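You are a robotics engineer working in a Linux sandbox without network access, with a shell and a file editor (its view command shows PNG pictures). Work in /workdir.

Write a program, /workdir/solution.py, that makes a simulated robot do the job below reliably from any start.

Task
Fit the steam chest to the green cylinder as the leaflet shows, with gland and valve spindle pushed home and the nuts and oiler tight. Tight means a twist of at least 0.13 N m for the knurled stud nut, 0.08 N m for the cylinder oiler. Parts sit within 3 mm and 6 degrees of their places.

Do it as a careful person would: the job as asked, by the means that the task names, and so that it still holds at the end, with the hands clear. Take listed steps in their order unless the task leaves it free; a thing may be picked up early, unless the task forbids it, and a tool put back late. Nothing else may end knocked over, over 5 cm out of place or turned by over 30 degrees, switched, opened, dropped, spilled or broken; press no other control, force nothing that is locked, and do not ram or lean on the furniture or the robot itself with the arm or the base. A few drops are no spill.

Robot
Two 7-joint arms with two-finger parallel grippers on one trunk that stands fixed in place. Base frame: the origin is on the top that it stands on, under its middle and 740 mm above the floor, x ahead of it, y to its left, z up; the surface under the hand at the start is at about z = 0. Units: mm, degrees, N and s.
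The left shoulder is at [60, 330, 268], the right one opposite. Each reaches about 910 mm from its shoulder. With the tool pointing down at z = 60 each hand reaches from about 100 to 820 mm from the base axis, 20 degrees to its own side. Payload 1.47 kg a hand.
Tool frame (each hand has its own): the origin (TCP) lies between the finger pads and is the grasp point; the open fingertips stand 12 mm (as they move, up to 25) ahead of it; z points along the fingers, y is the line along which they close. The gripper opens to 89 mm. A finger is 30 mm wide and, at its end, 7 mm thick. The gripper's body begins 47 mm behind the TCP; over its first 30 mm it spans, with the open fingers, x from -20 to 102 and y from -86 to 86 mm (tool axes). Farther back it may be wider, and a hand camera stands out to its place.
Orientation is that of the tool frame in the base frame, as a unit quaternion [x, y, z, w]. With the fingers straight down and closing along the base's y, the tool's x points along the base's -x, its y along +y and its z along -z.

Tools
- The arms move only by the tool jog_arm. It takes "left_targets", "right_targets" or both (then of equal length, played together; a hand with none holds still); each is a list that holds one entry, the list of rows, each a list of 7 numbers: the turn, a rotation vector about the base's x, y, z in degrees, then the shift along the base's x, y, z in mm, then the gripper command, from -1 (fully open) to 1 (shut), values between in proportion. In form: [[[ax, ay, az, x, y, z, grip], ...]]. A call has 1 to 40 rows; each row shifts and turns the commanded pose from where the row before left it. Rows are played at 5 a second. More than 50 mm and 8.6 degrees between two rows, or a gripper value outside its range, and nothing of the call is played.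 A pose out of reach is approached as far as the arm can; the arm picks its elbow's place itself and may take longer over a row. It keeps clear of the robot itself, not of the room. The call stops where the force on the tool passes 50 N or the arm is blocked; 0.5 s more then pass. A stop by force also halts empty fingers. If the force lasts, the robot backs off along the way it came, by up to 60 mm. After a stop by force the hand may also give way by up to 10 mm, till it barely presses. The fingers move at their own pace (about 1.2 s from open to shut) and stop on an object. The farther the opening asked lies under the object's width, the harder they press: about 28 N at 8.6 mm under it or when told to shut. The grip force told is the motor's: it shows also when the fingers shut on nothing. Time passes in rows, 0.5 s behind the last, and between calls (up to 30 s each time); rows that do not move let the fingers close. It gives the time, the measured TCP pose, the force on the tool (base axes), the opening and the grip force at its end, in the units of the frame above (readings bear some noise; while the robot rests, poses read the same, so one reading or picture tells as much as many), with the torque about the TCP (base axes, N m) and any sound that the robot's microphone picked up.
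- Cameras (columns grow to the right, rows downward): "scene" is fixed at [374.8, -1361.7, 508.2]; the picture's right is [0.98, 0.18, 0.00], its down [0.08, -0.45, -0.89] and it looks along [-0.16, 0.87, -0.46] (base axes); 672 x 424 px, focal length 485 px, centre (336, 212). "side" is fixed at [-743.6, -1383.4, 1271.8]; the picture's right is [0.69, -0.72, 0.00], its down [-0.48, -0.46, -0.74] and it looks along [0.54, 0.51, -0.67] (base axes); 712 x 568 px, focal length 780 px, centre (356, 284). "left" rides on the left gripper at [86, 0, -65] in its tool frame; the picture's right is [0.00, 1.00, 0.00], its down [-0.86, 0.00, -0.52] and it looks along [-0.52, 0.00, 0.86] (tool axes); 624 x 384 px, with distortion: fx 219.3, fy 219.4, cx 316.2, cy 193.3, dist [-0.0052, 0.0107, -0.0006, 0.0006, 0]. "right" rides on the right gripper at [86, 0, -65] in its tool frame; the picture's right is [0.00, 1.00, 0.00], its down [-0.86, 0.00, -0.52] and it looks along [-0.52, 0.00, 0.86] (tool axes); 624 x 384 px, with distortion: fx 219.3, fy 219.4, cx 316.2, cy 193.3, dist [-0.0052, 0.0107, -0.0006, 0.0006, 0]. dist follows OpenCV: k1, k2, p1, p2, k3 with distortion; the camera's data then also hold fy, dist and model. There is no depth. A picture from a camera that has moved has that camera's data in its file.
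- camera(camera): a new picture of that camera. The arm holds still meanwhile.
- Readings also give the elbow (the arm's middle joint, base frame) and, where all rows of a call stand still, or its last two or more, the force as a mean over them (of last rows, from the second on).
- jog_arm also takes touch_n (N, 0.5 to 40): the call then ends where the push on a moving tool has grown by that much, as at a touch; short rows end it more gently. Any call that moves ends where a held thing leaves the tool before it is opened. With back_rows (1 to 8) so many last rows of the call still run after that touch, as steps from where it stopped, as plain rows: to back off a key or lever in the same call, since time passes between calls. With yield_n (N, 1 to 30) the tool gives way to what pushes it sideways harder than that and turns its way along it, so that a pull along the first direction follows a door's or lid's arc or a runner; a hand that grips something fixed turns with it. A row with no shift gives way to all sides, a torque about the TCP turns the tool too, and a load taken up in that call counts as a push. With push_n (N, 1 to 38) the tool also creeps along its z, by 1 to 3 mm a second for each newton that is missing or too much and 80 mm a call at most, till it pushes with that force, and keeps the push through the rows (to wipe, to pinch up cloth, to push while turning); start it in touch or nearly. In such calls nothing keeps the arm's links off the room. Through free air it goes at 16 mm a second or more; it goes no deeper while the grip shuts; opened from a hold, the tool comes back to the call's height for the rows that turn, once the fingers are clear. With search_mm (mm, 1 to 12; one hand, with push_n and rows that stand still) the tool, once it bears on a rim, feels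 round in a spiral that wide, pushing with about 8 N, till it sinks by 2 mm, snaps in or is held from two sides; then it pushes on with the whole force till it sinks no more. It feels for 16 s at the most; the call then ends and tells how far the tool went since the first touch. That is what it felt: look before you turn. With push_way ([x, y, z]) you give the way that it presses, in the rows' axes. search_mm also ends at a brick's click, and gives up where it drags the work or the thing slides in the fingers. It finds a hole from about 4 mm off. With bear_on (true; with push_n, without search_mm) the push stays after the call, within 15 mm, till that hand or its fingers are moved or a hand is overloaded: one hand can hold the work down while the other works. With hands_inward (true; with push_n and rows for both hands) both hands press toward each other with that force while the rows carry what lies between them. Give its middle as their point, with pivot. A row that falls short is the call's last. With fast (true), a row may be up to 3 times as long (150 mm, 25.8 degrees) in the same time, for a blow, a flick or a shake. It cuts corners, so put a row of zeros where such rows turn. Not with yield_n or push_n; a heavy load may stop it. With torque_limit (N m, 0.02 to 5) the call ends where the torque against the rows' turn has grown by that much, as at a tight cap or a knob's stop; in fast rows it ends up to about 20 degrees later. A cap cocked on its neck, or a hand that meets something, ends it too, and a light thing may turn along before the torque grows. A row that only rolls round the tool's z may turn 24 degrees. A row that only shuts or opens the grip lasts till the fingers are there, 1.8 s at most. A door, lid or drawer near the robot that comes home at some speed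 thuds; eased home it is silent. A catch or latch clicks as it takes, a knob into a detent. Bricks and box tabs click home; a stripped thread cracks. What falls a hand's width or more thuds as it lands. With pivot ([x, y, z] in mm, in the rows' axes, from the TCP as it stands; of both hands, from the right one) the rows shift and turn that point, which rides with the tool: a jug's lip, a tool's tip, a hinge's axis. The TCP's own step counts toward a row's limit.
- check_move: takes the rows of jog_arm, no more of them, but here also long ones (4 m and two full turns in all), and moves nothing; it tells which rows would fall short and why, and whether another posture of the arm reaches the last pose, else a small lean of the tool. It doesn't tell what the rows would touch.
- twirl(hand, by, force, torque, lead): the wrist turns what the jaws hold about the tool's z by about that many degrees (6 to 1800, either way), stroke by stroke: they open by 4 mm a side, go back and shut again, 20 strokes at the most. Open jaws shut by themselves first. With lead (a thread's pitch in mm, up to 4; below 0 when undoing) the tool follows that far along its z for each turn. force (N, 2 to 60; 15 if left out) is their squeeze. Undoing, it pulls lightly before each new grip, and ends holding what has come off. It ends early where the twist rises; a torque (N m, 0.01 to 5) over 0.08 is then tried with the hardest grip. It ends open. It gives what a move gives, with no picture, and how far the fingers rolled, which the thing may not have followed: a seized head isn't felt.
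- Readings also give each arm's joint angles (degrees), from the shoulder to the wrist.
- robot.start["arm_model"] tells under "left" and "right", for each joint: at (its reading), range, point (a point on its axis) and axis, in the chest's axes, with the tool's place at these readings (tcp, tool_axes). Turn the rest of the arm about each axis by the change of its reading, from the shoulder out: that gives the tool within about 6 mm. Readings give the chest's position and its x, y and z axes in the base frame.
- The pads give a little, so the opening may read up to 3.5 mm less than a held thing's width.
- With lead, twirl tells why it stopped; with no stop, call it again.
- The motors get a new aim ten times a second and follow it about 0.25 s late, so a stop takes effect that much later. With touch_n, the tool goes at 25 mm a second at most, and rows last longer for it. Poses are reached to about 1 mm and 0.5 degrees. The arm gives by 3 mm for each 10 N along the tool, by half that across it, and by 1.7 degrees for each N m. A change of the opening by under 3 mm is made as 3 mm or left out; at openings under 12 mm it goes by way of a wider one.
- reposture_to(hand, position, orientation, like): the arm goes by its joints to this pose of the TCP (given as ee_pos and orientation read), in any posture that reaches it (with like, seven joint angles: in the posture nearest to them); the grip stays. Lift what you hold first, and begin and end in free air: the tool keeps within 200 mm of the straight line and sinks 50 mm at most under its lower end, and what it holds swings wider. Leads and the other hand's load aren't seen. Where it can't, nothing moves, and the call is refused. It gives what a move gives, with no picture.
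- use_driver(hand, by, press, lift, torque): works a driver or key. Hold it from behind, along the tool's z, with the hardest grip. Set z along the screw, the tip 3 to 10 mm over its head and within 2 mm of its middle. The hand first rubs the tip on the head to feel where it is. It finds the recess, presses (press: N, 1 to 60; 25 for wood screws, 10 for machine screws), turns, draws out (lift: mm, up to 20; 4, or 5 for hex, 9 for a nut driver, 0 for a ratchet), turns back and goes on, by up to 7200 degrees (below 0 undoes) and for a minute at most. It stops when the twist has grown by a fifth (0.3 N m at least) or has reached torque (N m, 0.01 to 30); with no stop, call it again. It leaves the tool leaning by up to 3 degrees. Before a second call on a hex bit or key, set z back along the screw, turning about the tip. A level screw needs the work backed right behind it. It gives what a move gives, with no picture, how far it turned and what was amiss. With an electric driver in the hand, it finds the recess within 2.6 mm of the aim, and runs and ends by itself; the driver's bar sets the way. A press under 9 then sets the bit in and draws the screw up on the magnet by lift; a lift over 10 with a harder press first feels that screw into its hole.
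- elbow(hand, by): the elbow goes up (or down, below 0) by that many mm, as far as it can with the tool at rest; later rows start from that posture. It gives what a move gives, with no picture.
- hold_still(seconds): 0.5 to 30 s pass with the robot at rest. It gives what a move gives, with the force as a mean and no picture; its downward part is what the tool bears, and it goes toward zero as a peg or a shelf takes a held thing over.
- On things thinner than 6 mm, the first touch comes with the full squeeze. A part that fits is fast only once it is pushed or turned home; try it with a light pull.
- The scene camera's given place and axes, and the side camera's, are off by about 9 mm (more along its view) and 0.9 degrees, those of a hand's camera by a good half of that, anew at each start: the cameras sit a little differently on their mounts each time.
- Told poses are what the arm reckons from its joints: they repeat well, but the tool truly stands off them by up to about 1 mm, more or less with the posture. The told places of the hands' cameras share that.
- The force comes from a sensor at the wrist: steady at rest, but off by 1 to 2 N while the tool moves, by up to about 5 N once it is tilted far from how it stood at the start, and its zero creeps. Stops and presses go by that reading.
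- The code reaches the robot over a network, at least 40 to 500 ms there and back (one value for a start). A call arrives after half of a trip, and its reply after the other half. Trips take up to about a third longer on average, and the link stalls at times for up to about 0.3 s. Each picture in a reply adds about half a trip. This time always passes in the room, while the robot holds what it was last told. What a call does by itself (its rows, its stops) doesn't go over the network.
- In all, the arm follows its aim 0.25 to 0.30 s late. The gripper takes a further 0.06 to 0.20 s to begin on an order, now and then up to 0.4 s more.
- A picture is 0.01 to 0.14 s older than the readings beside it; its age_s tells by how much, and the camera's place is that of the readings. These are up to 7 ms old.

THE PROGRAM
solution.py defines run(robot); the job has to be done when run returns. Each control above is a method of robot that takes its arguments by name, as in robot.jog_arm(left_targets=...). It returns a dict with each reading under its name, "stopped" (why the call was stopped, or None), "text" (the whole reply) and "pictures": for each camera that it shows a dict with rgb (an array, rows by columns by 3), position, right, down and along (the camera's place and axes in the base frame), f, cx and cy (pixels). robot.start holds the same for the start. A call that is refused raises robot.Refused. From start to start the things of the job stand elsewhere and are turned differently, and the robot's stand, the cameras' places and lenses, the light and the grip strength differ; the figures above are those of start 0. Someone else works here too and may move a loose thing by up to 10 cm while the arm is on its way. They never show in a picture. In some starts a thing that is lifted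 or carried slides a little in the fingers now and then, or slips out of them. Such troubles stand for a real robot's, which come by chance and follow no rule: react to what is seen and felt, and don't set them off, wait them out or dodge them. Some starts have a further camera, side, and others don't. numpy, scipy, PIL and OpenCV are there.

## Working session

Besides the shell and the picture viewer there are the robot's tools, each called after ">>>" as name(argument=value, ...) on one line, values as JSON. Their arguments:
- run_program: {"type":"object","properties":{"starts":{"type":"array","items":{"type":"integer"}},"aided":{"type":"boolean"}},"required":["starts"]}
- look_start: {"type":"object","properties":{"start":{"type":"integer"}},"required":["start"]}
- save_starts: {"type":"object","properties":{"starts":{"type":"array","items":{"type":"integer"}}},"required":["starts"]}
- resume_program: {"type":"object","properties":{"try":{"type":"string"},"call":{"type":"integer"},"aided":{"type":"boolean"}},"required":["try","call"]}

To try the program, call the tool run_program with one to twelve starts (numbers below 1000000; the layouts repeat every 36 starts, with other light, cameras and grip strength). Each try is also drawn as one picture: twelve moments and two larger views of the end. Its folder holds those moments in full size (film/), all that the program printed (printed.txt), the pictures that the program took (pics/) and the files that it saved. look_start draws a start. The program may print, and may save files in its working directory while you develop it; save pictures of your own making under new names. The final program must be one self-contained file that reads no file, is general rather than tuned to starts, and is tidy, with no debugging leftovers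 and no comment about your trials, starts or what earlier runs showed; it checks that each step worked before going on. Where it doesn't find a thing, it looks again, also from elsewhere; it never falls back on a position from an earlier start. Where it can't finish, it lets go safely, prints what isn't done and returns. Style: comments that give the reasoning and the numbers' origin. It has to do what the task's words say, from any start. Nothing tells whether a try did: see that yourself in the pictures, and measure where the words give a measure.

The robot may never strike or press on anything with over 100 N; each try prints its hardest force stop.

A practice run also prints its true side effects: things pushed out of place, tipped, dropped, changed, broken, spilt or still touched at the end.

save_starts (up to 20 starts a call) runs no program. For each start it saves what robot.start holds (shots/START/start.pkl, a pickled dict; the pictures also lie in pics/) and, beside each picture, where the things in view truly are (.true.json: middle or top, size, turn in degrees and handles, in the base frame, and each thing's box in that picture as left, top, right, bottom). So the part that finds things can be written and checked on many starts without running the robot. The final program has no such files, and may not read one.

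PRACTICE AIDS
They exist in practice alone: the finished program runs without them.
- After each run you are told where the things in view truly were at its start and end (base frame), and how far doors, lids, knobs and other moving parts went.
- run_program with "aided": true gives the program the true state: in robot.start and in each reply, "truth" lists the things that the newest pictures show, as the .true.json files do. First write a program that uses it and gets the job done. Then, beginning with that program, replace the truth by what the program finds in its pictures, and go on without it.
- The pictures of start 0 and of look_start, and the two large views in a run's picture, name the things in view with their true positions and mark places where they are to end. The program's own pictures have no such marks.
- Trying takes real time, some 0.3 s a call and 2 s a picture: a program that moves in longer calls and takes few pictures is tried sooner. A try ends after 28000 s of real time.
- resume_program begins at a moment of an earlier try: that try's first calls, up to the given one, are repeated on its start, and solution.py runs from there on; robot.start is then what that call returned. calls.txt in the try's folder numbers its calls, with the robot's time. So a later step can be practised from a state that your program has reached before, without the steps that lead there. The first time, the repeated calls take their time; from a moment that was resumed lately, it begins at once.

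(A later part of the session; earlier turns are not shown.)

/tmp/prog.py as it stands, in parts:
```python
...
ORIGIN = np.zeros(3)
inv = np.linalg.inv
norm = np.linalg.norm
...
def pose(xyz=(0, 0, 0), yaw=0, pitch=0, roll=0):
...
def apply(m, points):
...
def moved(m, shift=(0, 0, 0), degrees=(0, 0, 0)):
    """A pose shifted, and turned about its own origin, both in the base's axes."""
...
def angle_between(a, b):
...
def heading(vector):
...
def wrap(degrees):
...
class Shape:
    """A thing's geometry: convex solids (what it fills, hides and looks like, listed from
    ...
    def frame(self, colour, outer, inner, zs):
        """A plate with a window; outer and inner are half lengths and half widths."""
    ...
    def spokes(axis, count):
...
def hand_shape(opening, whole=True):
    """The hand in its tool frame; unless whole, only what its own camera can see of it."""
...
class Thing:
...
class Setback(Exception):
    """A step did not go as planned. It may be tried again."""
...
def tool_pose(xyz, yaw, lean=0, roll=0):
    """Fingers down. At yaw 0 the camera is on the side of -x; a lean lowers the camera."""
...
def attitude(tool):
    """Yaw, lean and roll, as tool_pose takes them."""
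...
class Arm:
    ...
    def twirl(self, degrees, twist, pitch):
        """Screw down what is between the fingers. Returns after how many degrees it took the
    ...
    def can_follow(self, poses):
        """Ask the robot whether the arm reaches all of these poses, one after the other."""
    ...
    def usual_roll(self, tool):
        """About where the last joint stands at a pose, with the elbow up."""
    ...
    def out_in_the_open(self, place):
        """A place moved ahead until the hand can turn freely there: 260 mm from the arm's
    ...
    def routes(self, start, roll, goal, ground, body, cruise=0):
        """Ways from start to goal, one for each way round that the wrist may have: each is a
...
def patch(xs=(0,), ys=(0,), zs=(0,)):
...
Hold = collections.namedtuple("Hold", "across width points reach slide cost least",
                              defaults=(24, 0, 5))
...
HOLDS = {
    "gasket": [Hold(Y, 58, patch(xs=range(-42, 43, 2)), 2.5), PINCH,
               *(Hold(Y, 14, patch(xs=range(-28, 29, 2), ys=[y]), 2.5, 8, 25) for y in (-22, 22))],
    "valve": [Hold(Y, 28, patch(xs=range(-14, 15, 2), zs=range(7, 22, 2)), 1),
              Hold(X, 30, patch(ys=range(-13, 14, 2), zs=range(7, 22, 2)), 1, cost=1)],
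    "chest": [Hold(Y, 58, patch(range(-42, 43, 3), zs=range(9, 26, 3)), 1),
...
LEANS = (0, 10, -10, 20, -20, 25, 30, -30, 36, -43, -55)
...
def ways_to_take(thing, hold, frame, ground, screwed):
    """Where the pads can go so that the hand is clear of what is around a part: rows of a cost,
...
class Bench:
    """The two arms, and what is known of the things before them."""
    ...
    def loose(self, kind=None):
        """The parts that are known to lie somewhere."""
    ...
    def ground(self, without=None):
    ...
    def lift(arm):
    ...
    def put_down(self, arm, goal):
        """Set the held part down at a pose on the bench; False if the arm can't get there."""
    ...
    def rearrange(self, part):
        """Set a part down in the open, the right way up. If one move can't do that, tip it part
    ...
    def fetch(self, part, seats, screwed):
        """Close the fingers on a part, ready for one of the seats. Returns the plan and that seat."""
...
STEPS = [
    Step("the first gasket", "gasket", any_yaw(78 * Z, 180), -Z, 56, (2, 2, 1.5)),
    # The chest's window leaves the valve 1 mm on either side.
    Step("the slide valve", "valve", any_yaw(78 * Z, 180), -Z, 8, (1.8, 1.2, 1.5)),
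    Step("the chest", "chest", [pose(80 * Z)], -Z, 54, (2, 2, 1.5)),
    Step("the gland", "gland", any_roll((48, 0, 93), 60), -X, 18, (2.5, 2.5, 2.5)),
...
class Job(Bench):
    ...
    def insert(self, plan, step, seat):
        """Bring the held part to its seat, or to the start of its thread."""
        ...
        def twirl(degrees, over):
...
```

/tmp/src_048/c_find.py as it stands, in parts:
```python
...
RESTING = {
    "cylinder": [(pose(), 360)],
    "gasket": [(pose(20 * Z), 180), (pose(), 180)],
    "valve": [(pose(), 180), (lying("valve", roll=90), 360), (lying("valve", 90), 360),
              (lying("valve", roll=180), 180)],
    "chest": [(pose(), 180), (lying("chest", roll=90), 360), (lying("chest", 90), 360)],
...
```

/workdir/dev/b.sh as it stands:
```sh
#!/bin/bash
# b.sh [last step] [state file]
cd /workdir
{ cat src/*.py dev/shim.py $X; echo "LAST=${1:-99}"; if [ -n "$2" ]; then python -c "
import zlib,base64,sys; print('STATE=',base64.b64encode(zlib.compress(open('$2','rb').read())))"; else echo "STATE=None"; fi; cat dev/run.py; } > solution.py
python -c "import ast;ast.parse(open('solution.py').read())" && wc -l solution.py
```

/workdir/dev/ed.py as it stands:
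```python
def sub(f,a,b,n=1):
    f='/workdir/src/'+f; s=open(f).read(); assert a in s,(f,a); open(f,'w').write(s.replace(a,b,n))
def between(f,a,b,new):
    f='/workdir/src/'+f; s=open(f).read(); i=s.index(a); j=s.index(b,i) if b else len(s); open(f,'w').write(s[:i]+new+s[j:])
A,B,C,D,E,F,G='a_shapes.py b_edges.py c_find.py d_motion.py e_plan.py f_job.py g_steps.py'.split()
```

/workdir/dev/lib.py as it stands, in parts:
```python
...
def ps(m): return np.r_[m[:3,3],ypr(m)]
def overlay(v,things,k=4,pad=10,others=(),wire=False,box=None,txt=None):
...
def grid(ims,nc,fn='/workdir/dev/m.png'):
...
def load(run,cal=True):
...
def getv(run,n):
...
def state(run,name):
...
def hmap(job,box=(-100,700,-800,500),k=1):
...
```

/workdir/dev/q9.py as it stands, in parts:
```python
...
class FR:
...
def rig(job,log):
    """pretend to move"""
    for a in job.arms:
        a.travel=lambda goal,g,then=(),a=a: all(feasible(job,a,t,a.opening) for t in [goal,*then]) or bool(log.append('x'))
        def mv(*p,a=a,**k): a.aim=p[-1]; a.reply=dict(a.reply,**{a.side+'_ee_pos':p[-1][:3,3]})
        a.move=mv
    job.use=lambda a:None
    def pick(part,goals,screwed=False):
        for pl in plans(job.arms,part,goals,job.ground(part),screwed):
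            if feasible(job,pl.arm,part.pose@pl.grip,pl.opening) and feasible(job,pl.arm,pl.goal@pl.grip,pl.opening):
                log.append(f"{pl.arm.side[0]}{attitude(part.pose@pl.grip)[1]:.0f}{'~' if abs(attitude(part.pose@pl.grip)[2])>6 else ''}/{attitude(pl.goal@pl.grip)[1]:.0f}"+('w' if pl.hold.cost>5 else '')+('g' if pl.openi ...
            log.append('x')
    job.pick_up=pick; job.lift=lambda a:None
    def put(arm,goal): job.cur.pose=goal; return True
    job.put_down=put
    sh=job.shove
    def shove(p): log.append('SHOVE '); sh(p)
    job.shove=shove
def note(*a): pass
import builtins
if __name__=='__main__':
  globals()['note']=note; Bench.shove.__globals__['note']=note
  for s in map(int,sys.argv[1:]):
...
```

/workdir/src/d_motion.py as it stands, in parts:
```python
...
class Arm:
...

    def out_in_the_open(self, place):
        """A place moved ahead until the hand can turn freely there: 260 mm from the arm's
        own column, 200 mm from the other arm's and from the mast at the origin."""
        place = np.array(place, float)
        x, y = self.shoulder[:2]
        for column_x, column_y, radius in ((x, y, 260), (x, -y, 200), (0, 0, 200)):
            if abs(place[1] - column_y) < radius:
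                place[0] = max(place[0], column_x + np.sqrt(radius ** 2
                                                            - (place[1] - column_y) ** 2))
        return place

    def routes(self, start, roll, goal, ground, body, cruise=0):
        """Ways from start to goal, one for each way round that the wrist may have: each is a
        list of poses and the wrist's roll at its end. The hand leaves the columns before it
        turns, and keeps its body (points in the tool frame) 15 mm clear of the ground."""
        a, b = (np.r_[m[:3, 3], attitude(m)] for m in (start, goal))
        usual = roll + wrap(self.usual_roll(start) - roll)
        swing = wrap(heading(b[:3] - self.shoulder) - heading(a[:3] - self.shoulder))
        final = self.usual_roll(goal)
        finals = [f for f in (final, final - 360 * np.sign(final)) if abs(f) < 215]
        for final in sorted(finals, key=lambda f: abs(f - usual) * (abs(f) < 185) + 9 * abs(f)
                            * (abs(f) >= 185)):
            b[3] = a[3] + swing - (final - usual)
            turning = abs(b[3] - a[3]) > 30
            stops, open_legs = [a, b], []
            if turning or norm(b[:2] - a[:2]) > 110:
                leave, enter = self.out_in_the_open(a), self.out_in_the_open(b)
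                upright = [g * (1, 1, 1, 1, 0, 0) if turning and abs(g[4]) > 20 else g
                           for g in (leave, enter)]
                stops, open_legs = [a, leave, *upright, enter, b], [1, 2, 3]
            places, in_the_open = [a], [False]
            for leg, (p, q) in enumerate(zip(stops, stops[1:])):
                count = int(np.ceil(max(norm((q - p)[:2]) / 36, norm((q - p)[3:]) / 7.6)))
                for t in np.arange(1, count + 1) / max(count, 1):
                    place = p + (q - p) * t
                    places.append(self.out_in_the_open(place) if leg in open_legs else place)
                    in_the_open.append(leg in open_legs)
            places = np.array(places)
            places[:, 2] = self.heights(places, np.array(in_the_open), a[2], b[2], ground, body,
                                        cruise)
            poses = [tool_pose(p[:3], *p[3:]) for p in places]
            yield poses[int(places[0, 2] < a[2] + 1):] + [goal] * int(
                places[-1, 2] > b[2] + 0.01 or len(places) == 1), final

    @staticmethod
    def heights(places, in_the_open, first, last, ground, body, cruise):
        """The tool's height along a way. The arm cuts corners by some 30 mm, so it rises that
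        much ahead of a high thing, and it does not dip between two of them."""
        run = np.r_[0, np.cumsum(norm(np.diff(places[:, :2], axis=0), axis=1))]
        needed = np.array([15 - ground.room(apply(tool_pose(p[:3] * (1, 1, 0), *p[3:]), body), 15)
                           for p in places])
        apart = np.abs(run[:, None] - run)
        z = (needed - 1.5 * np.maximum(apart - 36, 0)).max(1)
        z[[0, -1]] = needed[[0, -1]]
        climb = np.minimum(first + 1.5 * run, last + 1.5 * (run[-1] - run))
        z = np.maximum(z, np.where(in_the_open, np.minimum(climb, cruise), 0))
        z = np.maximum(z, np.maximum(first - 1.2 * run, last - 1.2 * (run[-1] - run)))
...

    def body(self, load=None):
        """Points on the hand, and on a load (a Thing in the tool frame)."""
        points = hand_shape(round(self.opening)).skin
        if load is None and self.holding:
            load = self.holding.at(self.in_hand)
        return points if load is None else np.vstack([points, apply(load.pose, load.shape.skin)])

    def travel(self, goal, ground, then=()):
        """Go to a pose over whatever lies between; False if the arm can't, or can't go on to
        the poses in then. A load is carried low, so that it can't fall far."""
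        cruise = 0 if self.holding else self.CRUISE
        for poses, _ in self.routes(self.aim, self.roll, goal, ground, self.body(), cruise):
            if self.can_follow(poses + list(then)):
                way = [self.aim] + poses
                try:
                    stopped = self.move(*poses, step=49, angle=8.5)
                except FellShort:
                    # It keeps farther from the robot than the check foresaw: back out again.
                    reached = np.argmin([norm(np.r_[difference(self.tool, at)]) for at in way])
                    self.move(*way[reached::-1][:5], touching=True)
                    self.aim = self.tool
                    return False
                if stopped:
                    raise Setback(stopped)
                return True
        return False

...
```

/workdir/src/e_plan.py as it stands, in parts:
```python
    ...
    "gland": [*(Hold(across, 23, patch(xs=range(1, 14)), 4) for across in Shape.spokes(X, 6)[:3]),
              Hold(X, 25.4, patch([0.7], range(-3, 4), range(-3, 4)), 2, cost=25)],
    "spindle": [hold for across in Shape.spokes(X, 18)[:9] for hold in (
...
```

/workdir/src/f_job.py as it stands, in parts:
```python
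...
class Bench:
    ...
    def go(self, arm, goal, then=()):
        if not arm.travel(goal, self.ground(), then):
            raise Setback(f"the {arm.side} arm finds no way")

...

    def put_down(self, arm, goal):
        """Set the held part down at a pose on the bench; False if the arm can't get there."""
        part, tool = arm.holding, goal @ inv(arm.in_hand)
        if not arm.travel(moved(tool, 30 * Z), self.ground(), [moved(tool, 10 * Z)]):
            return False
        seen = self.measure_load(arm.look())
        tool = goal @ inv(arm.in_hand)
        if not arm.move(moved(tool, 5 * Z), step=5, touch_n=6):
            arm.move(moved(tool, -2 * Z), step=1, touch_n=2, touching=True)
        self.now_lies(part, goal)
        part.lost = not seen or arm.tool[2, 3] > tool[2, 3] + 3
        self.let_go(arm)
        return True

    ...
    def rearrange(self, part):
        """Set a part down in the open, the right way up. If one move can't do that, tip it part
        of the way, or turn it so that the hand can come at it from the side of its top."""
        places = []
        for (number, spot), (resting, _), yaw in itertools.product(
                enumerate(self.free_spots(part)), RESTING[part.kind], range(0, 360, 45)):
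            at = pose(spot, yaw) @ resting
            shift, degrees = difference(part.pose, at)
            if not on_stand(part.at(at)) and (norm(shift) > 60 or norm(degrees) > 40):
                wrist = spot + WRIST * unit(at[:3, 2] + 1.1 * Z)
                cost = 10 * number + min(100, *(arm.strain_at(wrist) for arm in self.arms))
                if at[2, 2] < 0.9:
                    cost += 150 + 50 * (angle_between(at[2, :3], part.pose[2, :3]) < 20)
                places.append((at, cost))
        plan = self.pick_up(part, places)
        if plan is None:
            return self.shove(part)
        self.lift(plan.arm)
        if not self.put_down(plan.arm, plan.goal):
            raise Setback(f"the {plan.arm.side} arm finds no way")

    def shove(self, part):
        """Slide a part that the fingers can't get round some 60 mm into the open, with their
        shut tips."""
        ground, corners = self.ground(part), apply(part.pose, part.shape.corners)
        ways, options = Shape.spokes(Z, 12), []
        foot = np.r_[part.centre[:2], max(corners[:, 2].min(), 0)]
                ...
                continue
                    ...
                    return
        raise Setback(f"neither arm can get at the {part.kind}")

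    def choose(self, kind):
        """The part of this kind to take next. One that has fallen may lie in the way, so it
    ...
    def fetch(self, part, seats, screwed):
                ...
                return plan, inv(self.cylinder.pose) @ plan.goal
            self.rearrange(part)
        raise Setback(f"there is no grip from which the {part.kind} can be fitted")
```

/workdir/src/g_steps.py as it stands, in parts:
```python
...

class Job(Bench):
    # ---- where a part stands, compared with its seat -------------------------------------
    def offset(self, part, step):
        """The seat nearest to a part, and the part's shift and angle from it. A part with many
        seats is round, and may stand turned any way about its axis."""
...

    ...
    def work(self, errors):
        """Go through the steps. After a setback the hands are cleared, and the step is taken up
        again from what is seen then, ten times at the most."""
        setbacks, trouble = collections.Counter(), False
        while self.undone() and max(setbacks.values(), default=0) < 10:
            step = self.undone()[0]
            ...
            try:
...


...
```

```bash
cd /workdir/dev; cat > /tmp/t1.py <<'EOF'
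import sys; sys.path.insert(0,'/workdir/dev')
from lib import *
d=pickle.load(open('/workdir/runs/045_start3/v0476.pkl','rb'))
for t in d['truth']:
    if 'gland' in t['name']: print(t)
print({k:[ (np.round(ps(a),1),b) for a,b in v] for k,v in RESTING.items()})
v=getv('045_start3',476); g=Thing('gland',pose((243.65,-586.3,13.4),-129.27,90))
ims=[overlay(getv('045_start3',n),[g],k=5,pad=30) for n in (470,473,476)]
grid(ims,3)
EOF
python /tmp/t1.py; sed -n '/^RESTING/,/^def /p' ../src/c_find.py | head -50
```

```text
{'name': 'brass gland', 'centre': [242.0, -587.0, 13.0], 'size': [26.0, 23.0, 20.0], 'yaw': -98.0, 'tilt': 90, 'foot_top_z': [0.0, 26.0]}
{'cylinder': [(array([0., 0., 0., 0., 0., 0.]), 360)], 'gasket': [(array([ 0.,  0., 20.,  0.,  0.,  0.]), 180), (array([0., 0., 0., 0., 0., 0.]), 180)], 'valve': [(array([0., 0., 0., 0., 0., 0.]), 180), (array([ 0.,  0., 14.,  0.,  0., 90.]), 360), (array([ 0.,  0., 15.,  0., 90.,  0.]), 360), (array([  0.,   0.,  22.,   0.,   0., 180.]), 180)], 'chest': [(array([0., 0., 0., 0., 0., 0.]), 180), (array([ 0.,  0., 29.,  0.,  0., 90.]), 360), (array([ 0.,  0., 48.,  0., 90.,  0.]), 360)], 'gland': [(array([ 0.,  0., 10.,  0.,  0.,  0.]), 360), (array([ 0. ,  0. , 13.4,  0. , 90. ,  0. ]), 60)], 'spindle': [(array([ 0.,  0., 25.,  0.,  0.,  0.]), 360), (array([ 0. ,  0. ,  7.3,  0. , -2.5,  0. ]), 360)], 'cover': [(array([0., 0., 0., 0., 0., 0.]), 180), (array([  0.,   0.,  23.,   0.,   0., 149.]), 360), (array([  0. ,   0. ,  24.5, 180. ,  20. , 180. ]), 360), (array([ 0.,  0., 48.,  0., 90.,  0.]), 360)], 'nut': [(array([0., 0., 0., 0., 0., 0.]), 1), (array([ 0. ,  0. ,  8.8,  0. , 90. ,  0. ]), 180)], 'oiler': [(array([ 0. ,  0. , 11.1,  0. , 86. ,  0. ]), 360), (array([0., 0., 0., 0., 0., 0.]), 1)]}
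RESTING = {
    "cylinder": [(pose(), 360)],
    "gasket": [(pose(20 * Z), 180), (pose(), 180)],
    "valve": [(pose(), 180), (lying("valve", roll=90), 360), (lying("valve", 90), 360),
              (lying("valve", roll=180), 180)],
    "chest": [(pose(), 180), (lying("chest", roll=90), 360), (lying("chest", 90), 360)],
    "gland": [(lying("gland"), 360), (lying("gland", 90), 60)],
    "spindle": [(pose(25 * Z), 360), (lying("spindle", -2.5), 360)],
    "cover": [(pose(), 180), (lying("cover", roll=149), 360), (lying("cover", 160), 360),
              (lying("cover", 90), 360)],
    "nut": [(pose(), 1), (lying("nut", 90), 180)],
    "oiler": [(lying("oiler", 86), 360), (pose(), 1)],
}


def scale(view, thing):/tmp/t1.py:6: UserWarning: Gimbal lock detected. Setting third angle to zero since it is not possible to uniquely determine all angles.
  print({k:[ (np.round(ps(a),1),b) for a,b in v] for k,v in RESTING.items()})
```

View /workdir/dev/m.png

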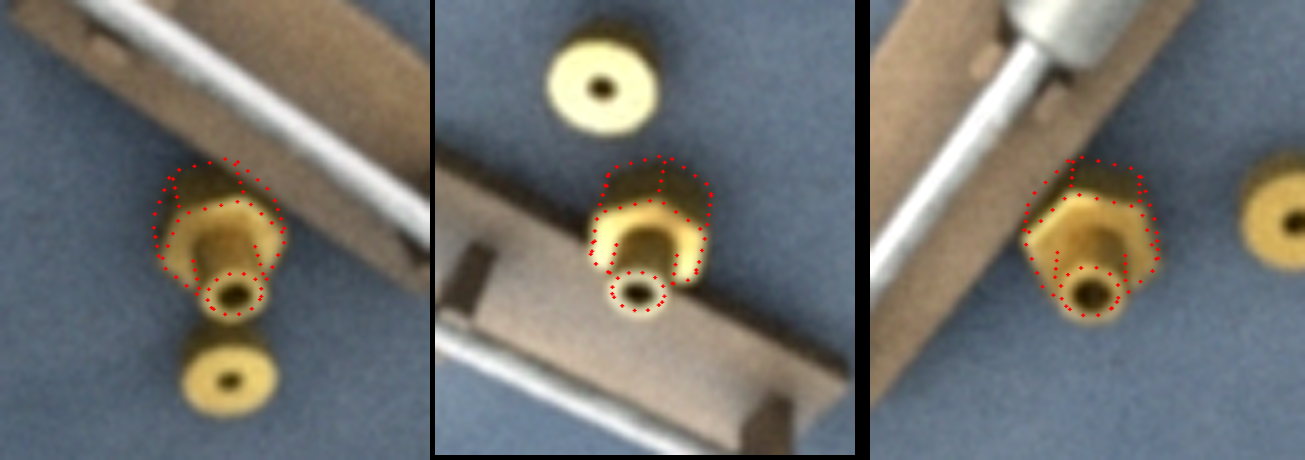

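```bash
cd /workdir/dev; cat > /tmp/t2.py <<'EOF'
import sys; sys.path.insert(0,'/workdir/dev')
from q9 import *
import q9
Bench.shove.__globals__['note']=lambda *a: print('  #',*a)
job=state('045_start3','s04')
for a in job.arms: a.parked=a.side=='left'; a.reply={}
g=[p for p in job.parts if p.kind=='gland'][0]; g.pose=pose((243.65,-586.3,13.4),-129.27,90)
log=[]; rig(job,log); t0=time.time()
try: job.fetch(g,STEPS[3].seats,False)
except Setback as e: print(e)
print(log,time.time()-t0,ps(g.pose))
EOF
python /tmp/t2.py 2>&1 | tail; sed -n '/^def make_out/,$p' ../src/c_find.py
```

```text
/tmp/t2.py:11: UserWarning: Gimbal lock detected. Setting third angle to zero since it is not possible to uniquely determine all angles.
  print(log,time.time()-t0,ps(g.pose))
neither arm can get at the gland
['SHOVE '] 2.6896424293518066 [ 243.65 -586.3    13.4  -129.27   90.      0.  ]
def make_out(views, kind, around, known):
    """Find a part that may have fallen anyhow, from views from several sides; None if they
    don't show it. It is taken to lie in one of its usual ways unless another fits clearly better."""
    shape, gains = SHAPES[kind], [evidence(view, known) for view in views]
    places, found = likely_places(views, gains, shape, around), []
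    searches = [(np.array([turn(yaw * Z) @ at[:3, :3] for yaw in np.arange(0, 360, 0.6)]), Z)
                for at in {at[2, :3].tobytes(): at for at, _ in RESTING[kind]}.values()]
    for rotations, axes in searches + [(Rotation.random(4000, random_state=0).as_matrix(), X + Y + Z)]:
        level, tried = axes is Z, []
        for at, colours in evolve(views, gains, shape, rotations, places, axes):
            if len(tried) < (2 if level else 5) and colours > 0.1 and all(
                    norm(np.r_[difference(at, other)]) > 12 for other in tried):
                tried.append(at)
                thing = Thing(kind, at)
                if kind == "gasket" and at[2, 2] < 0:       # it is the same on both sides
                    thing.pose = at @ pose(2 * Z, roll=180)
                fit_edges(views, {thing: sliding(thing, rise=2) if level else [2, 2, 2, 4, 4, 4]},
                          known, reaches=(5, 4, 3, 2, 1.5))
                for resting, _ in RESTING[kind] if level else ():
                    drop = thing.pose[2, 3] - resting[2, 3]
                    if angle_between(thing.pose[2, :3], resting[2, :3]) < 1 and abs(drop) < 2.5:
                        thing.pose = moved(thing.pose, -drop * Z)
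                edges = np.mean(sorted(view.support(thing, known) for view in views)[-2:])
                colours = colour_fit(views, gains, shape, thing.pose[None, :3, :3],
                                     thing.centre[None])[0]
                thing.score = edges + colours + 0.08 * level + 0.08 * (not perched(thing))
                thing.detail = (edges, colours, level)
                if edges > 0.4 and colours > 0.1:
                    found.append(thing)
    make_out.found = found
    return max(found, key=lambda thing: thing.score, default=None)


def rod_end(views, cylinder):
    """1 if the piston rod is at the cylinder's +x end, -1 if at the other. It leaves the end
    cover through a brass nut."""
    votes = sum(end * view.sample("brass", apply(cylinder.pose, [(63 * end, 0, 51)])).sum()
                for view in views for end in (-1, 1))
    return 1 if votes >= 0 else -1


def bore_end(view, chest, others=()):
    """1 if the view shows the chest's bore at its +x end, -1 if at the other, 0 if it can't
    tell. The bore is a grey patch, 12.4 mm wide, in one of the two green end faces."""
    eye = apply(inv(chest.pose), view.camera[:3, 3])
    end = int(np.sign(eye[0]))
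    middle = np.array([end * PLATE[0], 0, 13])
    bore, beside = (apply(chest.pose, [middle + (0, y, z) for y in ys for z in (-2, 0, 2)])
                    for ys in ((-3, 0, 3), (-16, -13, 13, 16)))
    height = 12.4 * end * unit(eye - middle)[0] * scale(view, chest)
    if height < 4 or not view.shows(np.vstack([bore, beside]),
                                    [other for other in others if other is not chest]).all():
        return 0
    bore, beside = view.sample("green", bore).mean(), view.sample("green", beside).mean()
    return 0 if beside < 0.8 else end if bore < 0.4 else -end if bore > 0.9 else 0


def map_the_rest(views, things):
    """Heights, on Ground's grid, of what stands on the bench besides the known things.

    Whatever no view shows as bare mat is an obstacle. The large pale ones are leaflets, which
    lean back from their front edge and rise by 1.4 mm for each millimetre. The others are
    pieces of other kits, about 30 mm high."""
    cell = 5
    grid = np.moveaxis(np.indices(Ground.SIZE // cell), 0, -1) * cell + Ground.CORNER + cell / 2
    points = np.dstack([grid, np.zeros(grid.shape[:2])])
    looked_at, blue, green, pale = np.zeros((4, *grid.shape[:2]), np.uint8)
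    for view in views:
        pixels = view.pixels(points)
        column, row = np.moveaxis(np.clip(pixels.round().astype(int), 0, view.size - 1), -1, 0)
        shows = view.inside(pixels) & view.unhidden()[row, column] \
            & (norm(points - view.camera[:3, 3], axis=2) < 640)
        looked_at |= shows
        for seen, colour in ((blue, "mat"), (green, "green"), (pale, "steel")):
            mask = cv2.erode((view.colours[colour] > 0.4).astype(np.uint8), np.ones((3, 3)))
            _, labels, stats, _ = cv2.connectedComponentsWithStats(mask)
            seen |= shows & ((labels > 0) & (stats[labels, 4] > 1500))[row, column]
    known = (Ground(things).height(points) > 0).astype(np.uint8)
    # Closing by 100 mm bridges the drawings; opening by as much leaves nothing but leaflets.
    paper = cv2.morphologyEx(pale & ~blue & ~known & (grid[..., 0] > 280), cv2.MORPH_CLOSE,
                             np.ones((21, 21))) & ~blue
    paper = cv2.morphologyEx(paper, cv2.MORPH_OPEN, np.ones((15, 21)))
    heights = np.minimum(1.4 * cell * np.cumsum(np.maximum.accumulate(paper), 0), 200)
    # A part also hides a strip of mat beside it, which is no obstacle.
    pieces = looked_at & ~blue & ~green & ~cv2.dilate(known, np.ones((11, 11)))
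    pieces = cv2.morphologyEx(pieces, cv2.MORPH_OPEN, np.ones((3, 3))) * (grid[..., 0] > 0)
    heights = np.maximum(cv2.dilate(heights, np.ones((3, 3))), 30 * pieces)
    return np.kron(heights, np.ones((cell, cell))).astype(np.float32)
```

```bash
cd /workdir/dev; cat >> /tmp/t2.py <<'EOF'
cv2.imwrite('/workdir/dev/m.png',hmap(job,(100,420,-750,-430),3))
G=job.ground(g)
for hold in HOLDS['gland']:
  for side in (-1,1):
    row=[]
    for lean in LEANS:
        across=side*g.pose[:3,:3]@hold.across; roll=90-angle_between(across,Z)
        if abs(roll)>45: continue
        start=pose(apply(g.pose,hold.points.mean(0)),heading(across)-90,roll=roll)@tool_pose(ORIGIN,0,lean); frame=inv(g.pose)@start
        w=ways_to_take(g,hold,frame,G,False); row.append((lean,len(w),int(w[:,0].min()) if len(w) else None))
    print(round(heading(across)),row)
EOF
python /tmp/t2.py 2>&1 | tail -8
```

```text
141 [(0, 0, None), (10, 0, None), (-10, 0, None), (20, 0, None), (-20, 0, None), (25, 0, None), (30, 0, None), (-30, 0, None), (36, 0, None), (-43, 0, None), (-55, 0, None)]
-39 [(0, 0, None), (10, 0, None), (-10, 0, None), (20, 0, None), (-20, 0, None), (25, 0, None), (30, 0, None), (-30, 0, None), (36, 0, None), (-43, 0, None), (-55, 0, None)]
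81 [(0, 0, None), (10, 0, None), (-10, 0, None), (20, 0, None), (-20, 0, None), (25, 0, None), (30, 0, None), (-30, 0, None), (36, 0, None), (-43, 0, None), (-55, 0, None)]
-99 [(0, 0, None), (10, 0, None), (-10, 0, None), (20, 0, None), (-20, 0, None), (25, 0, None), (30, 0, None), (-30, 0, None), (36, 0, None), (-43, 0, None), (-55, 0, None)]
21 [(0, 0, None), (10, 0, None), (-10, 0, None), (20, 0, None), (-20, 0, None), (25, 0, None), (30, 0, None), (-30, 0, None), (36, 0, None), (-43, 0, None), (-55, 0, None)]
-159 [(0, 0, None), (10, 0, None), (-10, 0, None), (20, 0, None), (-20, 0, None), (25, 0, None), (30, 0, None), (-30, 0, None), (36, 0, None), (-43, 0, None), (-55, 0, None)]
51 []
-129 []
```

View /workdir/dev/m.png

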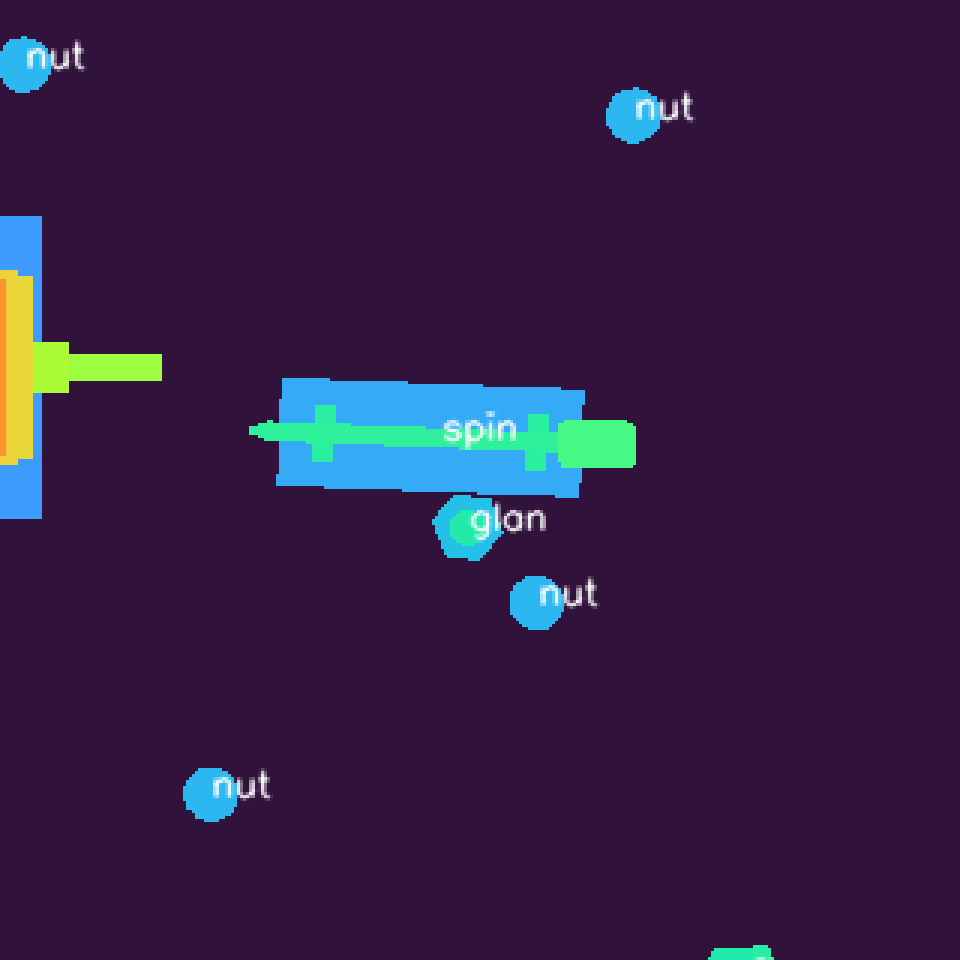

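```bash
cd /workdir; cat > /tmp/e2.py <<'EOF'
import sys; sys.path.insert(0,'/workdir/dev')
from ed import *
sub(E,'''              Hold(X, 25.4, patch([0.7], range(-3, 4), range(-3, 4)), 2, cost=25)],''','''              *(Hold(across, 11.6, patch(xs=range(-10, 0)), 2, cost=40)
                for across in Shape.spokes(X, 12)[:6]),
              Hold(X, 25.4, patch([0.7], range(-3, 4), range(-3, 4)), 2, cost=25)],''')
sub(D,'''    def out_in_the_open(self, place):
        """A place moved ahead until the hand can turn freely there: 260 mm from the arm's
        own column, 200 mm from the other arm's and from the mast at the origin."""''','''    def out_in_the_open(self, place, berth):
        """A place moved ahead until the hand can turn freely there: 260 mm from the arm's
        own column, 200 mm from the other arm's and from the mast at the origin, plus berth."""''')
sub(D,'''        for column_x, column_y, radius in ((x, y, 260), (x, -y, 200), (0, 0, 200)):
''','''        for column_x, column_y, radius in ((x, y, 260), (x, -y, 200), (0, 0, 200)):
            radius += berth
''')
sub(D,'''    def routes(self, start, roll, goal, ground, body, cruise=0):
        """Ways from start to goal, one for each way round that the wrist may have: each is a
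        list of poses and the wrist's roll at its end. The hand leaves the columns before it
        turns, and keeps its body (points in the tool frame) 15 mm clear of the ground."""
        a, b = (np.r_[m[:3, 3], attitude(m)] for m in (start, goal))
        usual = roll + wrap(self.usual_roll(start) - roll)
''','''    def routes(self, goal, ground, berth):
        """Lists of poses that lead to a goal, one for each way round that the wrist may have.
        The hand leaves the columns before it turns, and keeps 15 mm clear of the ground. With
        a wider berth, or if it leans far, it stands upright in between."""
        a, b = (np.r_[m[:3, 3], attitude(m)] for m in (self.aim, goal))
        usual = self.roll + wrap(self.usual_roll(self.aim) - self.roll)
''')
sub(D,'''            if turning or norm(b[:2] - a[:2]) > 110:
                leave, enter = self.out_in_the_open(a), self.out_in_the_open(b)
                upright = [g * (1, 1, 1, 1, 0, 0) if turning and abs(g[4]) > 20 else g''','''            if turning or berth or norm(b[:2] - a[:2]) > 110:
                leave, enter = (self.out_in_the_open(end, berth) for end in (a, b))
                upright = [g * (1, 1, 1, 1, 0, 0) if berth or turning and abs(g[4]) > 22 else g''')
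sub(D,"self.out_in_the_open(place) if leg","self.out_in_the_open(place, berth) if leg")
sub(D,'''            places[:, 2] = self.heights(places, np.array(in_the_open), a[2], b[2], ground, body,
                                        cruise)''','''            places[:, 2] = self.heights(places, np.array(in_the_open), a[2], b[2], ground)''')
sub(D,'''                places[-1, 2] > b[2] + 0.01 or len(places) == 1), final''','''                places[-1, 2] > b[2] + 0.01 or len(places) == 1)''')
sub(D,'''    @staticmethod
    def heights(places, in_the_open, first, last, ground, body, cruise):
        """The tool's height along a way. The arm cuts corners by some 30 mm, so it rises that
        much ahead of a high thing, and it does not dip between two of them."""
''','''    def heights(self, places, in_the_open, first, last, ground):
        """The tool's height along a way. The arm cuts corners by some 30 mm, so it rises that
        much ahead of a high thing, and it does not dip between two of them. A load is carried
        low, so that it can't fall far."""
        body, cruise = self.body(), 0 if self.holding else self.CRUISE
''')
between(D,'''    def body(self, load=None):''','''            if self.can_follow(poses + list(then)):''','''    def body(self):
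        """Points on the hand and on its load, in the tool frame."""
        load = [apply(self.in_hand, self.holding.shape.skin)] if self.holding else []
        return np.vstack([hand_shape(round(self.opening)).skin, *load])

    def travel(self, goal, ground, then=(), berth=0):
        """Go to a pose over whatever lies between; False if the arm can't, or can't go on to
        the poses in then."""
        for poses in self.routes(goal, ground, berth):
''')
sub(F,'''        if not arm.travel(goal, self.ground(), then):
''','''        if not any(arm.travel(goal, self.ground(), then, berth) for berth in (0, 50, 110)):
''')
sub(F,'''        of the way, or turn it so that the hand can come at it from the side of its top."""''','''        of the way, or turn it so that the hand can come at it from the side of its top. Returns
        whether there is a grip for that."""''')
sub(F,'''        if plan is None:
            return self.shove(part)
        self.lift(plan.arm)
        if not self.put_down(plan.arm, plan.goal):
            raise Setback(f"the {plan.arm.side} arm finds no way")
''','''        if plan is None:
            return False
        self.lift(plan.arm)
        if not any(self.put_down(plan.arm, plan.goal, berth) for berth in (0, 50)):
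            raise Setback(f"the {plan.arm.side} arm finds no way")
        return True
''')
sub(F,"def put_down(self, arm, goal):","def put_down(self, arm, goal, berth=0):")
sub(F,"self.ground(), [moved(tool, 10 * Z)]):","self.ground(), [moved(tool, 10 * Z)], berth):")
sub(F,'''        shut tips."""''','''        shut tips. Returns whether there is room for that."""''')
sub(F,'''                    return
        raise Setback(f"neither arm can get at the {part.kind}")
''','''                    return True
        return False

    def neighbours(self, part):
        """The parts that lie within a finger's width of one, the nearest first."""
        gaps = {other: norm(other.centre - part.centre) - other.shape.radius - part.shape.radius
                for other in self.loose() if other is not part and not other.stand}
        return sorted((other for other in gaps if gaps[other] < 35), key=gaps.get)
''')
sub(F,'''            self.rearrange(part)
        raise Setback(f"there is no grip''','''            if not (self.rearrange(part) or self.shove(part)
                    or any(map(self.rearrange, self.neighbours(part)))):
                break
        raise Setback(f"there is no grip''')
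sub(G,'''class Job(Bench):
''','''class Job(Bench):
    TRIES = 10      # for each step

''')
sub(G,'''again from what is seen then, ten times at the most."""''','''again from what is seen then."""''')
sub(G,"default=0) < 10:","default=0) < self.TRIES:")
EOF
python /tmp/e2.py; grep -n "\.body(\|routes(" src/*.py; echo "Job.TRIES=4" >> dev/run.py; sed -i 's/a.travel=lambda goal,g,then=(),a=a:/a.travel=lambda goal,g,then=(),berth=0,a=a:/; s/def put(arm,goal):/def put(arm,goal,berth=0):/; s/def shove(p): log.append(.SHOVE .); sh(p)/def shove(p): log.append("SHOVE "); return sh(p)/' dev/q9.py; head -10 /tmp/t2.py > /tmp/t2b.py; echo "print(log,time.time()-t0,g.pose)" >> /tmp/t2b.py; python /tmp/t2b.py 2>&1 | tail; grep -h "rolled" runs/04[3-6]*/log.txt | head -3 | cut -c1-500; grep -rh "rolled" runs/04[3-6]*/calls.txt | head -2
```

```text
src/d_motion.py:243:    def routes(self, goal, ground, berth):
src/d_motion.py:279:        body, cruise = self.body(), 0 if self.holding else self.CRUISE
src/d_motion.py:299:        for poses in self.routes(goal, ground, berth):
src/f_job.py:51:        sink = self.ground().room(apply(tool, arm.body()), room)
src/f_job.py:368:            if not part and not arm.parked and self.ground().room(apply(arm.aim, arm.body()), 10) < 30:
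['r36/-54wg ', 'r0/-0 '] 2.806175470352173 [[  -1.     -0.      0.    200.  ]
 [   0.     -1.      0.   -684.27]
 [   0.      0.      1.      9.96]
 [   0.      0.      0.      1.  ]]
428 828s twirl l  {'by': 1200, 'force': 20, 'torque': 0.16, 'lead': 0.8} [274.8 155.6 146.1 -69.8  -0.3   0.4] e [-0.7 -0.7 -2. ] F [0.3, 0.1, 0.6] T [0.01, 0.05, 0.0] w 27.6 J7 -175.3  ['fingers rolled: 1000.0', 'strokes: 7']
   # TWIRL 3.2 ['fingers rolled: 1000.0', 'strokes: 7']
429 888s twirl l  {'by': 1200, 'force': 20, 'torque': 0.16, 'lead': 0.8} [274.7 155.4 144.  -70.1   0.2   0.9] e [-0.1 -0.2 -2.1] F [0.4, 0.1, 0.9] T [-0.01, 0.09, -0.01] w 27.6 J7 -175.1  ['fingers rolled: 900.0', 'strokes: 6']
```

```bash
cd /workdir; cat > solution.py <<'EOF'
def run(robot):
    r = robot.twirl(hand="left", by=20, force=10)
    print({k: v for k, v in r.items() if k not in ("pictures", "truth")})
EOF
```

```text
(no output)
```

>>> run_program(starts=[0], aided=true)

```text
start 0: the program ran to its end; ended at 3 s after 1 calls; force stops 0; side effects: none; picture: runs/049_start0/film.png
truly, at the start (base frame, mm): copper gasket middle [180.0, -193.0, 21.0], turned -80.0 degrees; steam chest middle [90.0, -546.0, 13.0], turned -114.0 degrees; slide valve middle [175.0, -475.0, 11.0], turned 32.0 degrees; brass gland middle [203.0, -331.0, 10.0], turned 115.0 degrees; valve spindle middle [117.0, -686.0, 25.0], turned -117.0 degrees; copper gasket middle [274.0, -177.0, 21.0], turned -80.0 degrees; chest cover middle [373.0, -343.0, 13.0], turned 100.0 degrees; cylinder oiler middle [68.0, -787.0, 12.0], turned 15.0 degrees; knurled stud nut middle [373.0, -879.0, 6.0], turned -91.0 degrees; knurled stud nut middle [186.0, -572.0, 6.0], turned -175.0 degrees; knurled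 stud nut middle [353.0, -837.0, 6.0], turned 57.0 degrees; knurled stud nut middle [269.0, -718.0, 6.0], turned -98.0 degrees; spindle rest middle [115.0, -688.0, 14.0], turned -117.0 degrees; knurled hub nut middle [441.0, 65.0, 6.0], turned -90.0 degrees; domed hub cap middle [381.0, 5.0, 12.0], turned -90.0 degrees; flanged axle bush middle [356.0, 80.0, 26.0], turned -90.0 degrees
truly, at the end (base frame, mm): copper gasket middle [180.0, -193.0, 21.0], turned -80.0 degrees; steam chest middle [90.0, -546.0, 13.0], turned -114.0 degrees; slide valve middle [175.0, -475.0, 11.0], turned 32.0 degrees; brass gland middle [203.0, -331.0, 10.0], turned 115.0 degrees; valve spindle middle [117.0, -686.0, 25.0], turned -117.0 degrees; copper gasket middle [274.0, -177.0, 21.0], turned -80.0 degrees; chest cover middle [373.0, -343.0, 13.0], turned 100.0 degrees; cylinder oiler middle [68.0, -787.0, 12.0], turned 15.0 degrees; knurled stud nut middle [373.0, -879.0, 6.0], turned -91.0 degrees; knurled stud nut middle [186.0, -572.0, 6.0], turned -175.0 degrees; knurled stud nut middle [353.0, -837.0, 6.0], turned 57.0 degrees; knurled stud nut middle [269.0, -718.0, 6.0], turned -98.0 degrees; spindle rest middle [115.0, -688.0, 14.0], turned -117.0 degrees; knurled hub nut middle [441.0, 65.0, 6.0], turned -90.0 degrees; domed hub cap middle [381.0, 5.0, 12.0], turned -90.0 degrees; flanged axle bush middle [356.0, 80.0, 26.0], turned -90.0 degrees
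{'stopped': 'the jaws are shut, and hold nothing', 'text': 'clock: 3.1\nleft_ee_pos: [524.0, -20.5, 285.7]\nleft_orientation: [0.0, 1.0, 0.0, 0.0]\nleft_force: [-0.1, 0.0, 0.0]\nleft_mean force: [-0.02, -0.04, 0.0]\nleft_wrist_torque: [0.0, -0.01, 0.0]\nleft_width: 0.0\nleft_grasp_force: 23.1\nleft_joint angles: [26.2, 21.6, 14.0, 79.9, -5.2, 79.1, -139.7]\nleft_elbow: [194.0, 250.0, 521.9]\nright_ee_pos: [68.3, -730.4, 298.8]\nright_orientation: [0.0, 1.0, 0.0, 0.0]\nright_force: [0.0, 0.2, 0.1]\nright_mean force: [0.02, -0.01, 0.04]\nright_wrist_torque: [-0.03, 0.0, 0.0]\nright_width: 88.8\nright_grasp_force: 0.1\nright_joint angles: [-87.5, -15.2, -1.2, 121.0, -0.3, 74.2, 91.5]\nright_elbow: [58.1, -304.2, 565.1]\nchest position: [0.1, 0.1, 267.9]\nchest axes: [[1.0, 0.0, 0.0], [0.0, 1.0, 0.0], [0.0, 0.0, 1.0]]\nfingers rolled: 0.0\nstrokes: 0\nstopped: the jaws are shut, and hold nothing', 'clock': 3.1, 'left_ee_pos': [524.0, -20.5, 285.7], 'left_orientation': [0.0, 1.0, 0.0, 0.0], 'left_force': [-0.1, 0.0, 0.0], 'left_mean force': [-0.02, -0.04, 0.0], 'left_wrist_torque': [0.0, -0.01, 0.0], 'left_width': 0.0, 'left_grasp_force': 23.1, 'left_joint angles': [26.2, 21.6, 14.0, 79.9, -5.2, 79.1, -139.7], 'left_elbow': [194.0, 250.0, 521.9], 'right_ee_pos': [68.3, -730.4, 298.8], 'right_orientation': [0.0, 1.0, 0.0, 0.0], 'right_force': [0.0, 0.2, 0.1], 'right_mean force': [0.02, -0.01, 0.04], 'right_wrist_torque': [-0.03, 0.0, 0.0], 'right_width': 88.8, 'right_grasp_force': 0.1, 'right_joint angles': [-87.5, -15.2, -1.2, 121.0, -0.3, 74.2, 91.5], 'right_elbow': [58.1, -304.2, 565.1], 'chest position': [0.1, 0.1, 267.9], 'chest axes': [[1.0, 0.0, 0.0], [0.0, 1.0, 0.0], [0.0, 0.0, 1.0]], 'fingers rolled': 0.0, 'strokes': 0}
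```

```bash
cd /workdir; dev/b.sh
```

```text
2500 solution.py
```

>>> run_program(starts=[9,3], aided=true)

```text
start 9: the program ran to its end; ended at 2217 s after 705 calls; force stops 0; side effects: none; picture: runs/050_start9/film.png
truly, at the start (base frame, mm): copper gasket middle [302.0, 287.0, 21.0], turned -63.0 degrees; steam chest middle [155.0, 185.0, 13.0], turned 145.0 degrees; slide valve middle [171.0, -6.0, 11.0], turned -137.0 degrees; brass gland middle [392.0, -4.0, 10.0], turned 155.0 degrees; valve spindle middle [117.0, -203.0, 25.0], turned -67.0 degrees; copper gasket middle [387.0, 331.0, 21.0], turned -63.0 degrees; chest cover middle [408.0, 163.0, 13.0], turned -177.0 degrees; cylinder oiler middle [294.0, -158.0, 12.0], turned -13.0 degrees; knurled stud nut middle [83.0, 80.0, 6.0], turned -102.0 degrees; knurled stud nut middle [312.0, -280.0, 6.0], turned 147.0 degrees; knurled stud nut middle [261.0, 162.0, 6.0], turned 160.0 degrees; knurled stud nut middle [262.0, -207.0, 6.0], turned -48.0 degrees; leaflet middle [596.0, -4.0, 133.0], turned -92.0 degrees; gasket rack middle [344.0, 309.0, 10.0], turned -63.0 degrees; green cylinder middle [296.0, -4.0, 65.0], turned -90.0 degrees; domed hub cap middle [381.0, 505.0, 12.0], turned -90.0 degrees
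truly, at the end (base frame, mm): copper gasket middle [297.0, 15.0, 79.0], turned 90.0 degrees; steam chest middle [297.0, 16.0, 93.0], turned -90.0 degrees; slide valve middle [297.0, 15.0, 89.0], turned -90.0 degrees; brass gland middle [297.0, -34.0, 92.0], turned -90.0 degrees; valve spindle middle [296.0, -7.0, 92.0], turned -90.0 degrees; copper gasket middle [296.0, 15.0, 107.0], turned 90.0 degrees; chest cover middle [297.0, 16.0, 121.0], turned 90.0 degrees; cylinder oiler middle [297.0, 16.0, 145.0], turned 94.0 degrees; knurled stud nut middle [275.0, -25.0, 122.0], turned 114.0 degrees; knurled stud nut middle [318.0, 55.0, 122.0], turned 87.0 degrees; knurled stud nut middle [318.0, -25.0, 122.0], turned 105.0 degrees; knurled stud nut middle [275.0, 55.0, 122.0], turned -86.0 degrees; idler gear middle [131.0, -640.0, 19.0], turned -73.0 degrees; steel spoke middle [256.0, 681.0, 22.0], turned 1.0 degrees; steel spoke middle [256.0, 642.0, 22.0], turned 0.0 degrees; steel spoke middle [256.0, 603.0, 22.0], turned -1.0 degrees
Setback with the valve spindle: the spindle is not in its place.
Setback with the valve spindle: the spindle is not where it was.
Setback with the valve spindle: the spindle is not where it was.
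Setback with the valve spindle: the spindle is not where it was.
Not fitted: the valve spindle.
2217 s; real 3410 cpu 163

start 3: the program ran to its end; ended at 413 s after 252 calls; force stops 0; side effects: none; picture: runs/050_start3/film.png
truly, at the start (base frame, mm): copper gasket middle [296.0, -99.0, 21.0], turned -117.0 degrees; steam chest middle [113.0, -168.0, 13.0], turned 112.0 degrees; slide valve middle [474.0, -52.0, 11.0], turned 33.0 degrees; brass gland middle [106.0, -561.0, 10.0], turned -25.0 degrees; valve spindle middle [272.0, -578.0, 25.0], turned -92.0 degrees; copper gasket middle [382.0, -143.0, 21.0], turned -117.0 degrees; chest cover middle [417.0, -287.0, 13.0], turned -43.0 degrees; cylinder oiler middle [91.0, -673.0, 12.0], turned 87.0 degrees; knurled stud nut middle [218.0, -610.0, 6.0], turned -157.0 degrees; knurled stud nut middle [154.0, -501.0, 6.0], turned -131.0 degrees; knurled stud nut middle [397.0, -439.0, 6.0], turned -45.0 degrees; knurled stud nut middle [380.0, -642.0, 6.0], turned -67.0 degrees; gasket rack middle [339.0, -121.0, 10.0], turned -117.0 degrees; steel spoke middle [256.0, 125.0, 22.0], turned 1.0 degrees; domed hub cap middle [381.0, 105.0, 12.0], turned -90.0 degrees; flanged axle bush middle [356.0, 180.0, 26.0], turned -90.0 degrees
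truly, at the end (base frame, mm): copper gasket middle [296.0, -99.0, 21.0], turned -117.0 degrees; steam chest middle [297.0, -384.0, 93.0], turned -90.0 degrees; slide valve middle [296.0, -386.0, 89.0], turned -90.0 degrees; brass gland middle [297.0, -435.0, 92.0], turned -88.0 degrees; valve spindle middle [272.0, -578.0, 25.0], turned -92.0 degrees; copper gasket middle [297.0, -384.0, 79.0], turned -90.0 degrees; chest cover middle [417.0, -287.0, 13.0], turned -43.0 degrees; cylinder oiler middle [91.0, -673.0, 12.0], turned 87.0 degrees; knurled stud nut middle [218.0, -610.0, 6.0], turned -157.0 degrees; knurled stud nut middle [154.0, -501.0, 6.0], turned -131.0 degrees; knurled stud nut middle [397.0, -439.0, 6.0], turned -45.0 degrees; knurled stud nut middle [380.0, -642.0, 6.0], turned -67.0 degrees; spindle rest middle [271.0, -581.0, 14.0], turned -92.0 degrees; green cylinder middle [296.0, -404.0, 65.0], turned -90.0 degrees
Setback with the slide valve: the valve is not in its place.
Setback with the slide valve: the valve is not in its place.
Setback with the gland: the gland is not in its place.
Setback with the gland: there is no grip from which the gland can be fitted.
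Setback with the gland: there is no grip from which the gland can be fitted.
Setback with the gland: there is no grip from which the gland can be fitted.
Not fitted: the gland, the valve spindle, the second gasket, the cover, nut 1, nut 2, nut 3, nut 4, the oiler.
413 s; real 392 cpu 66
```

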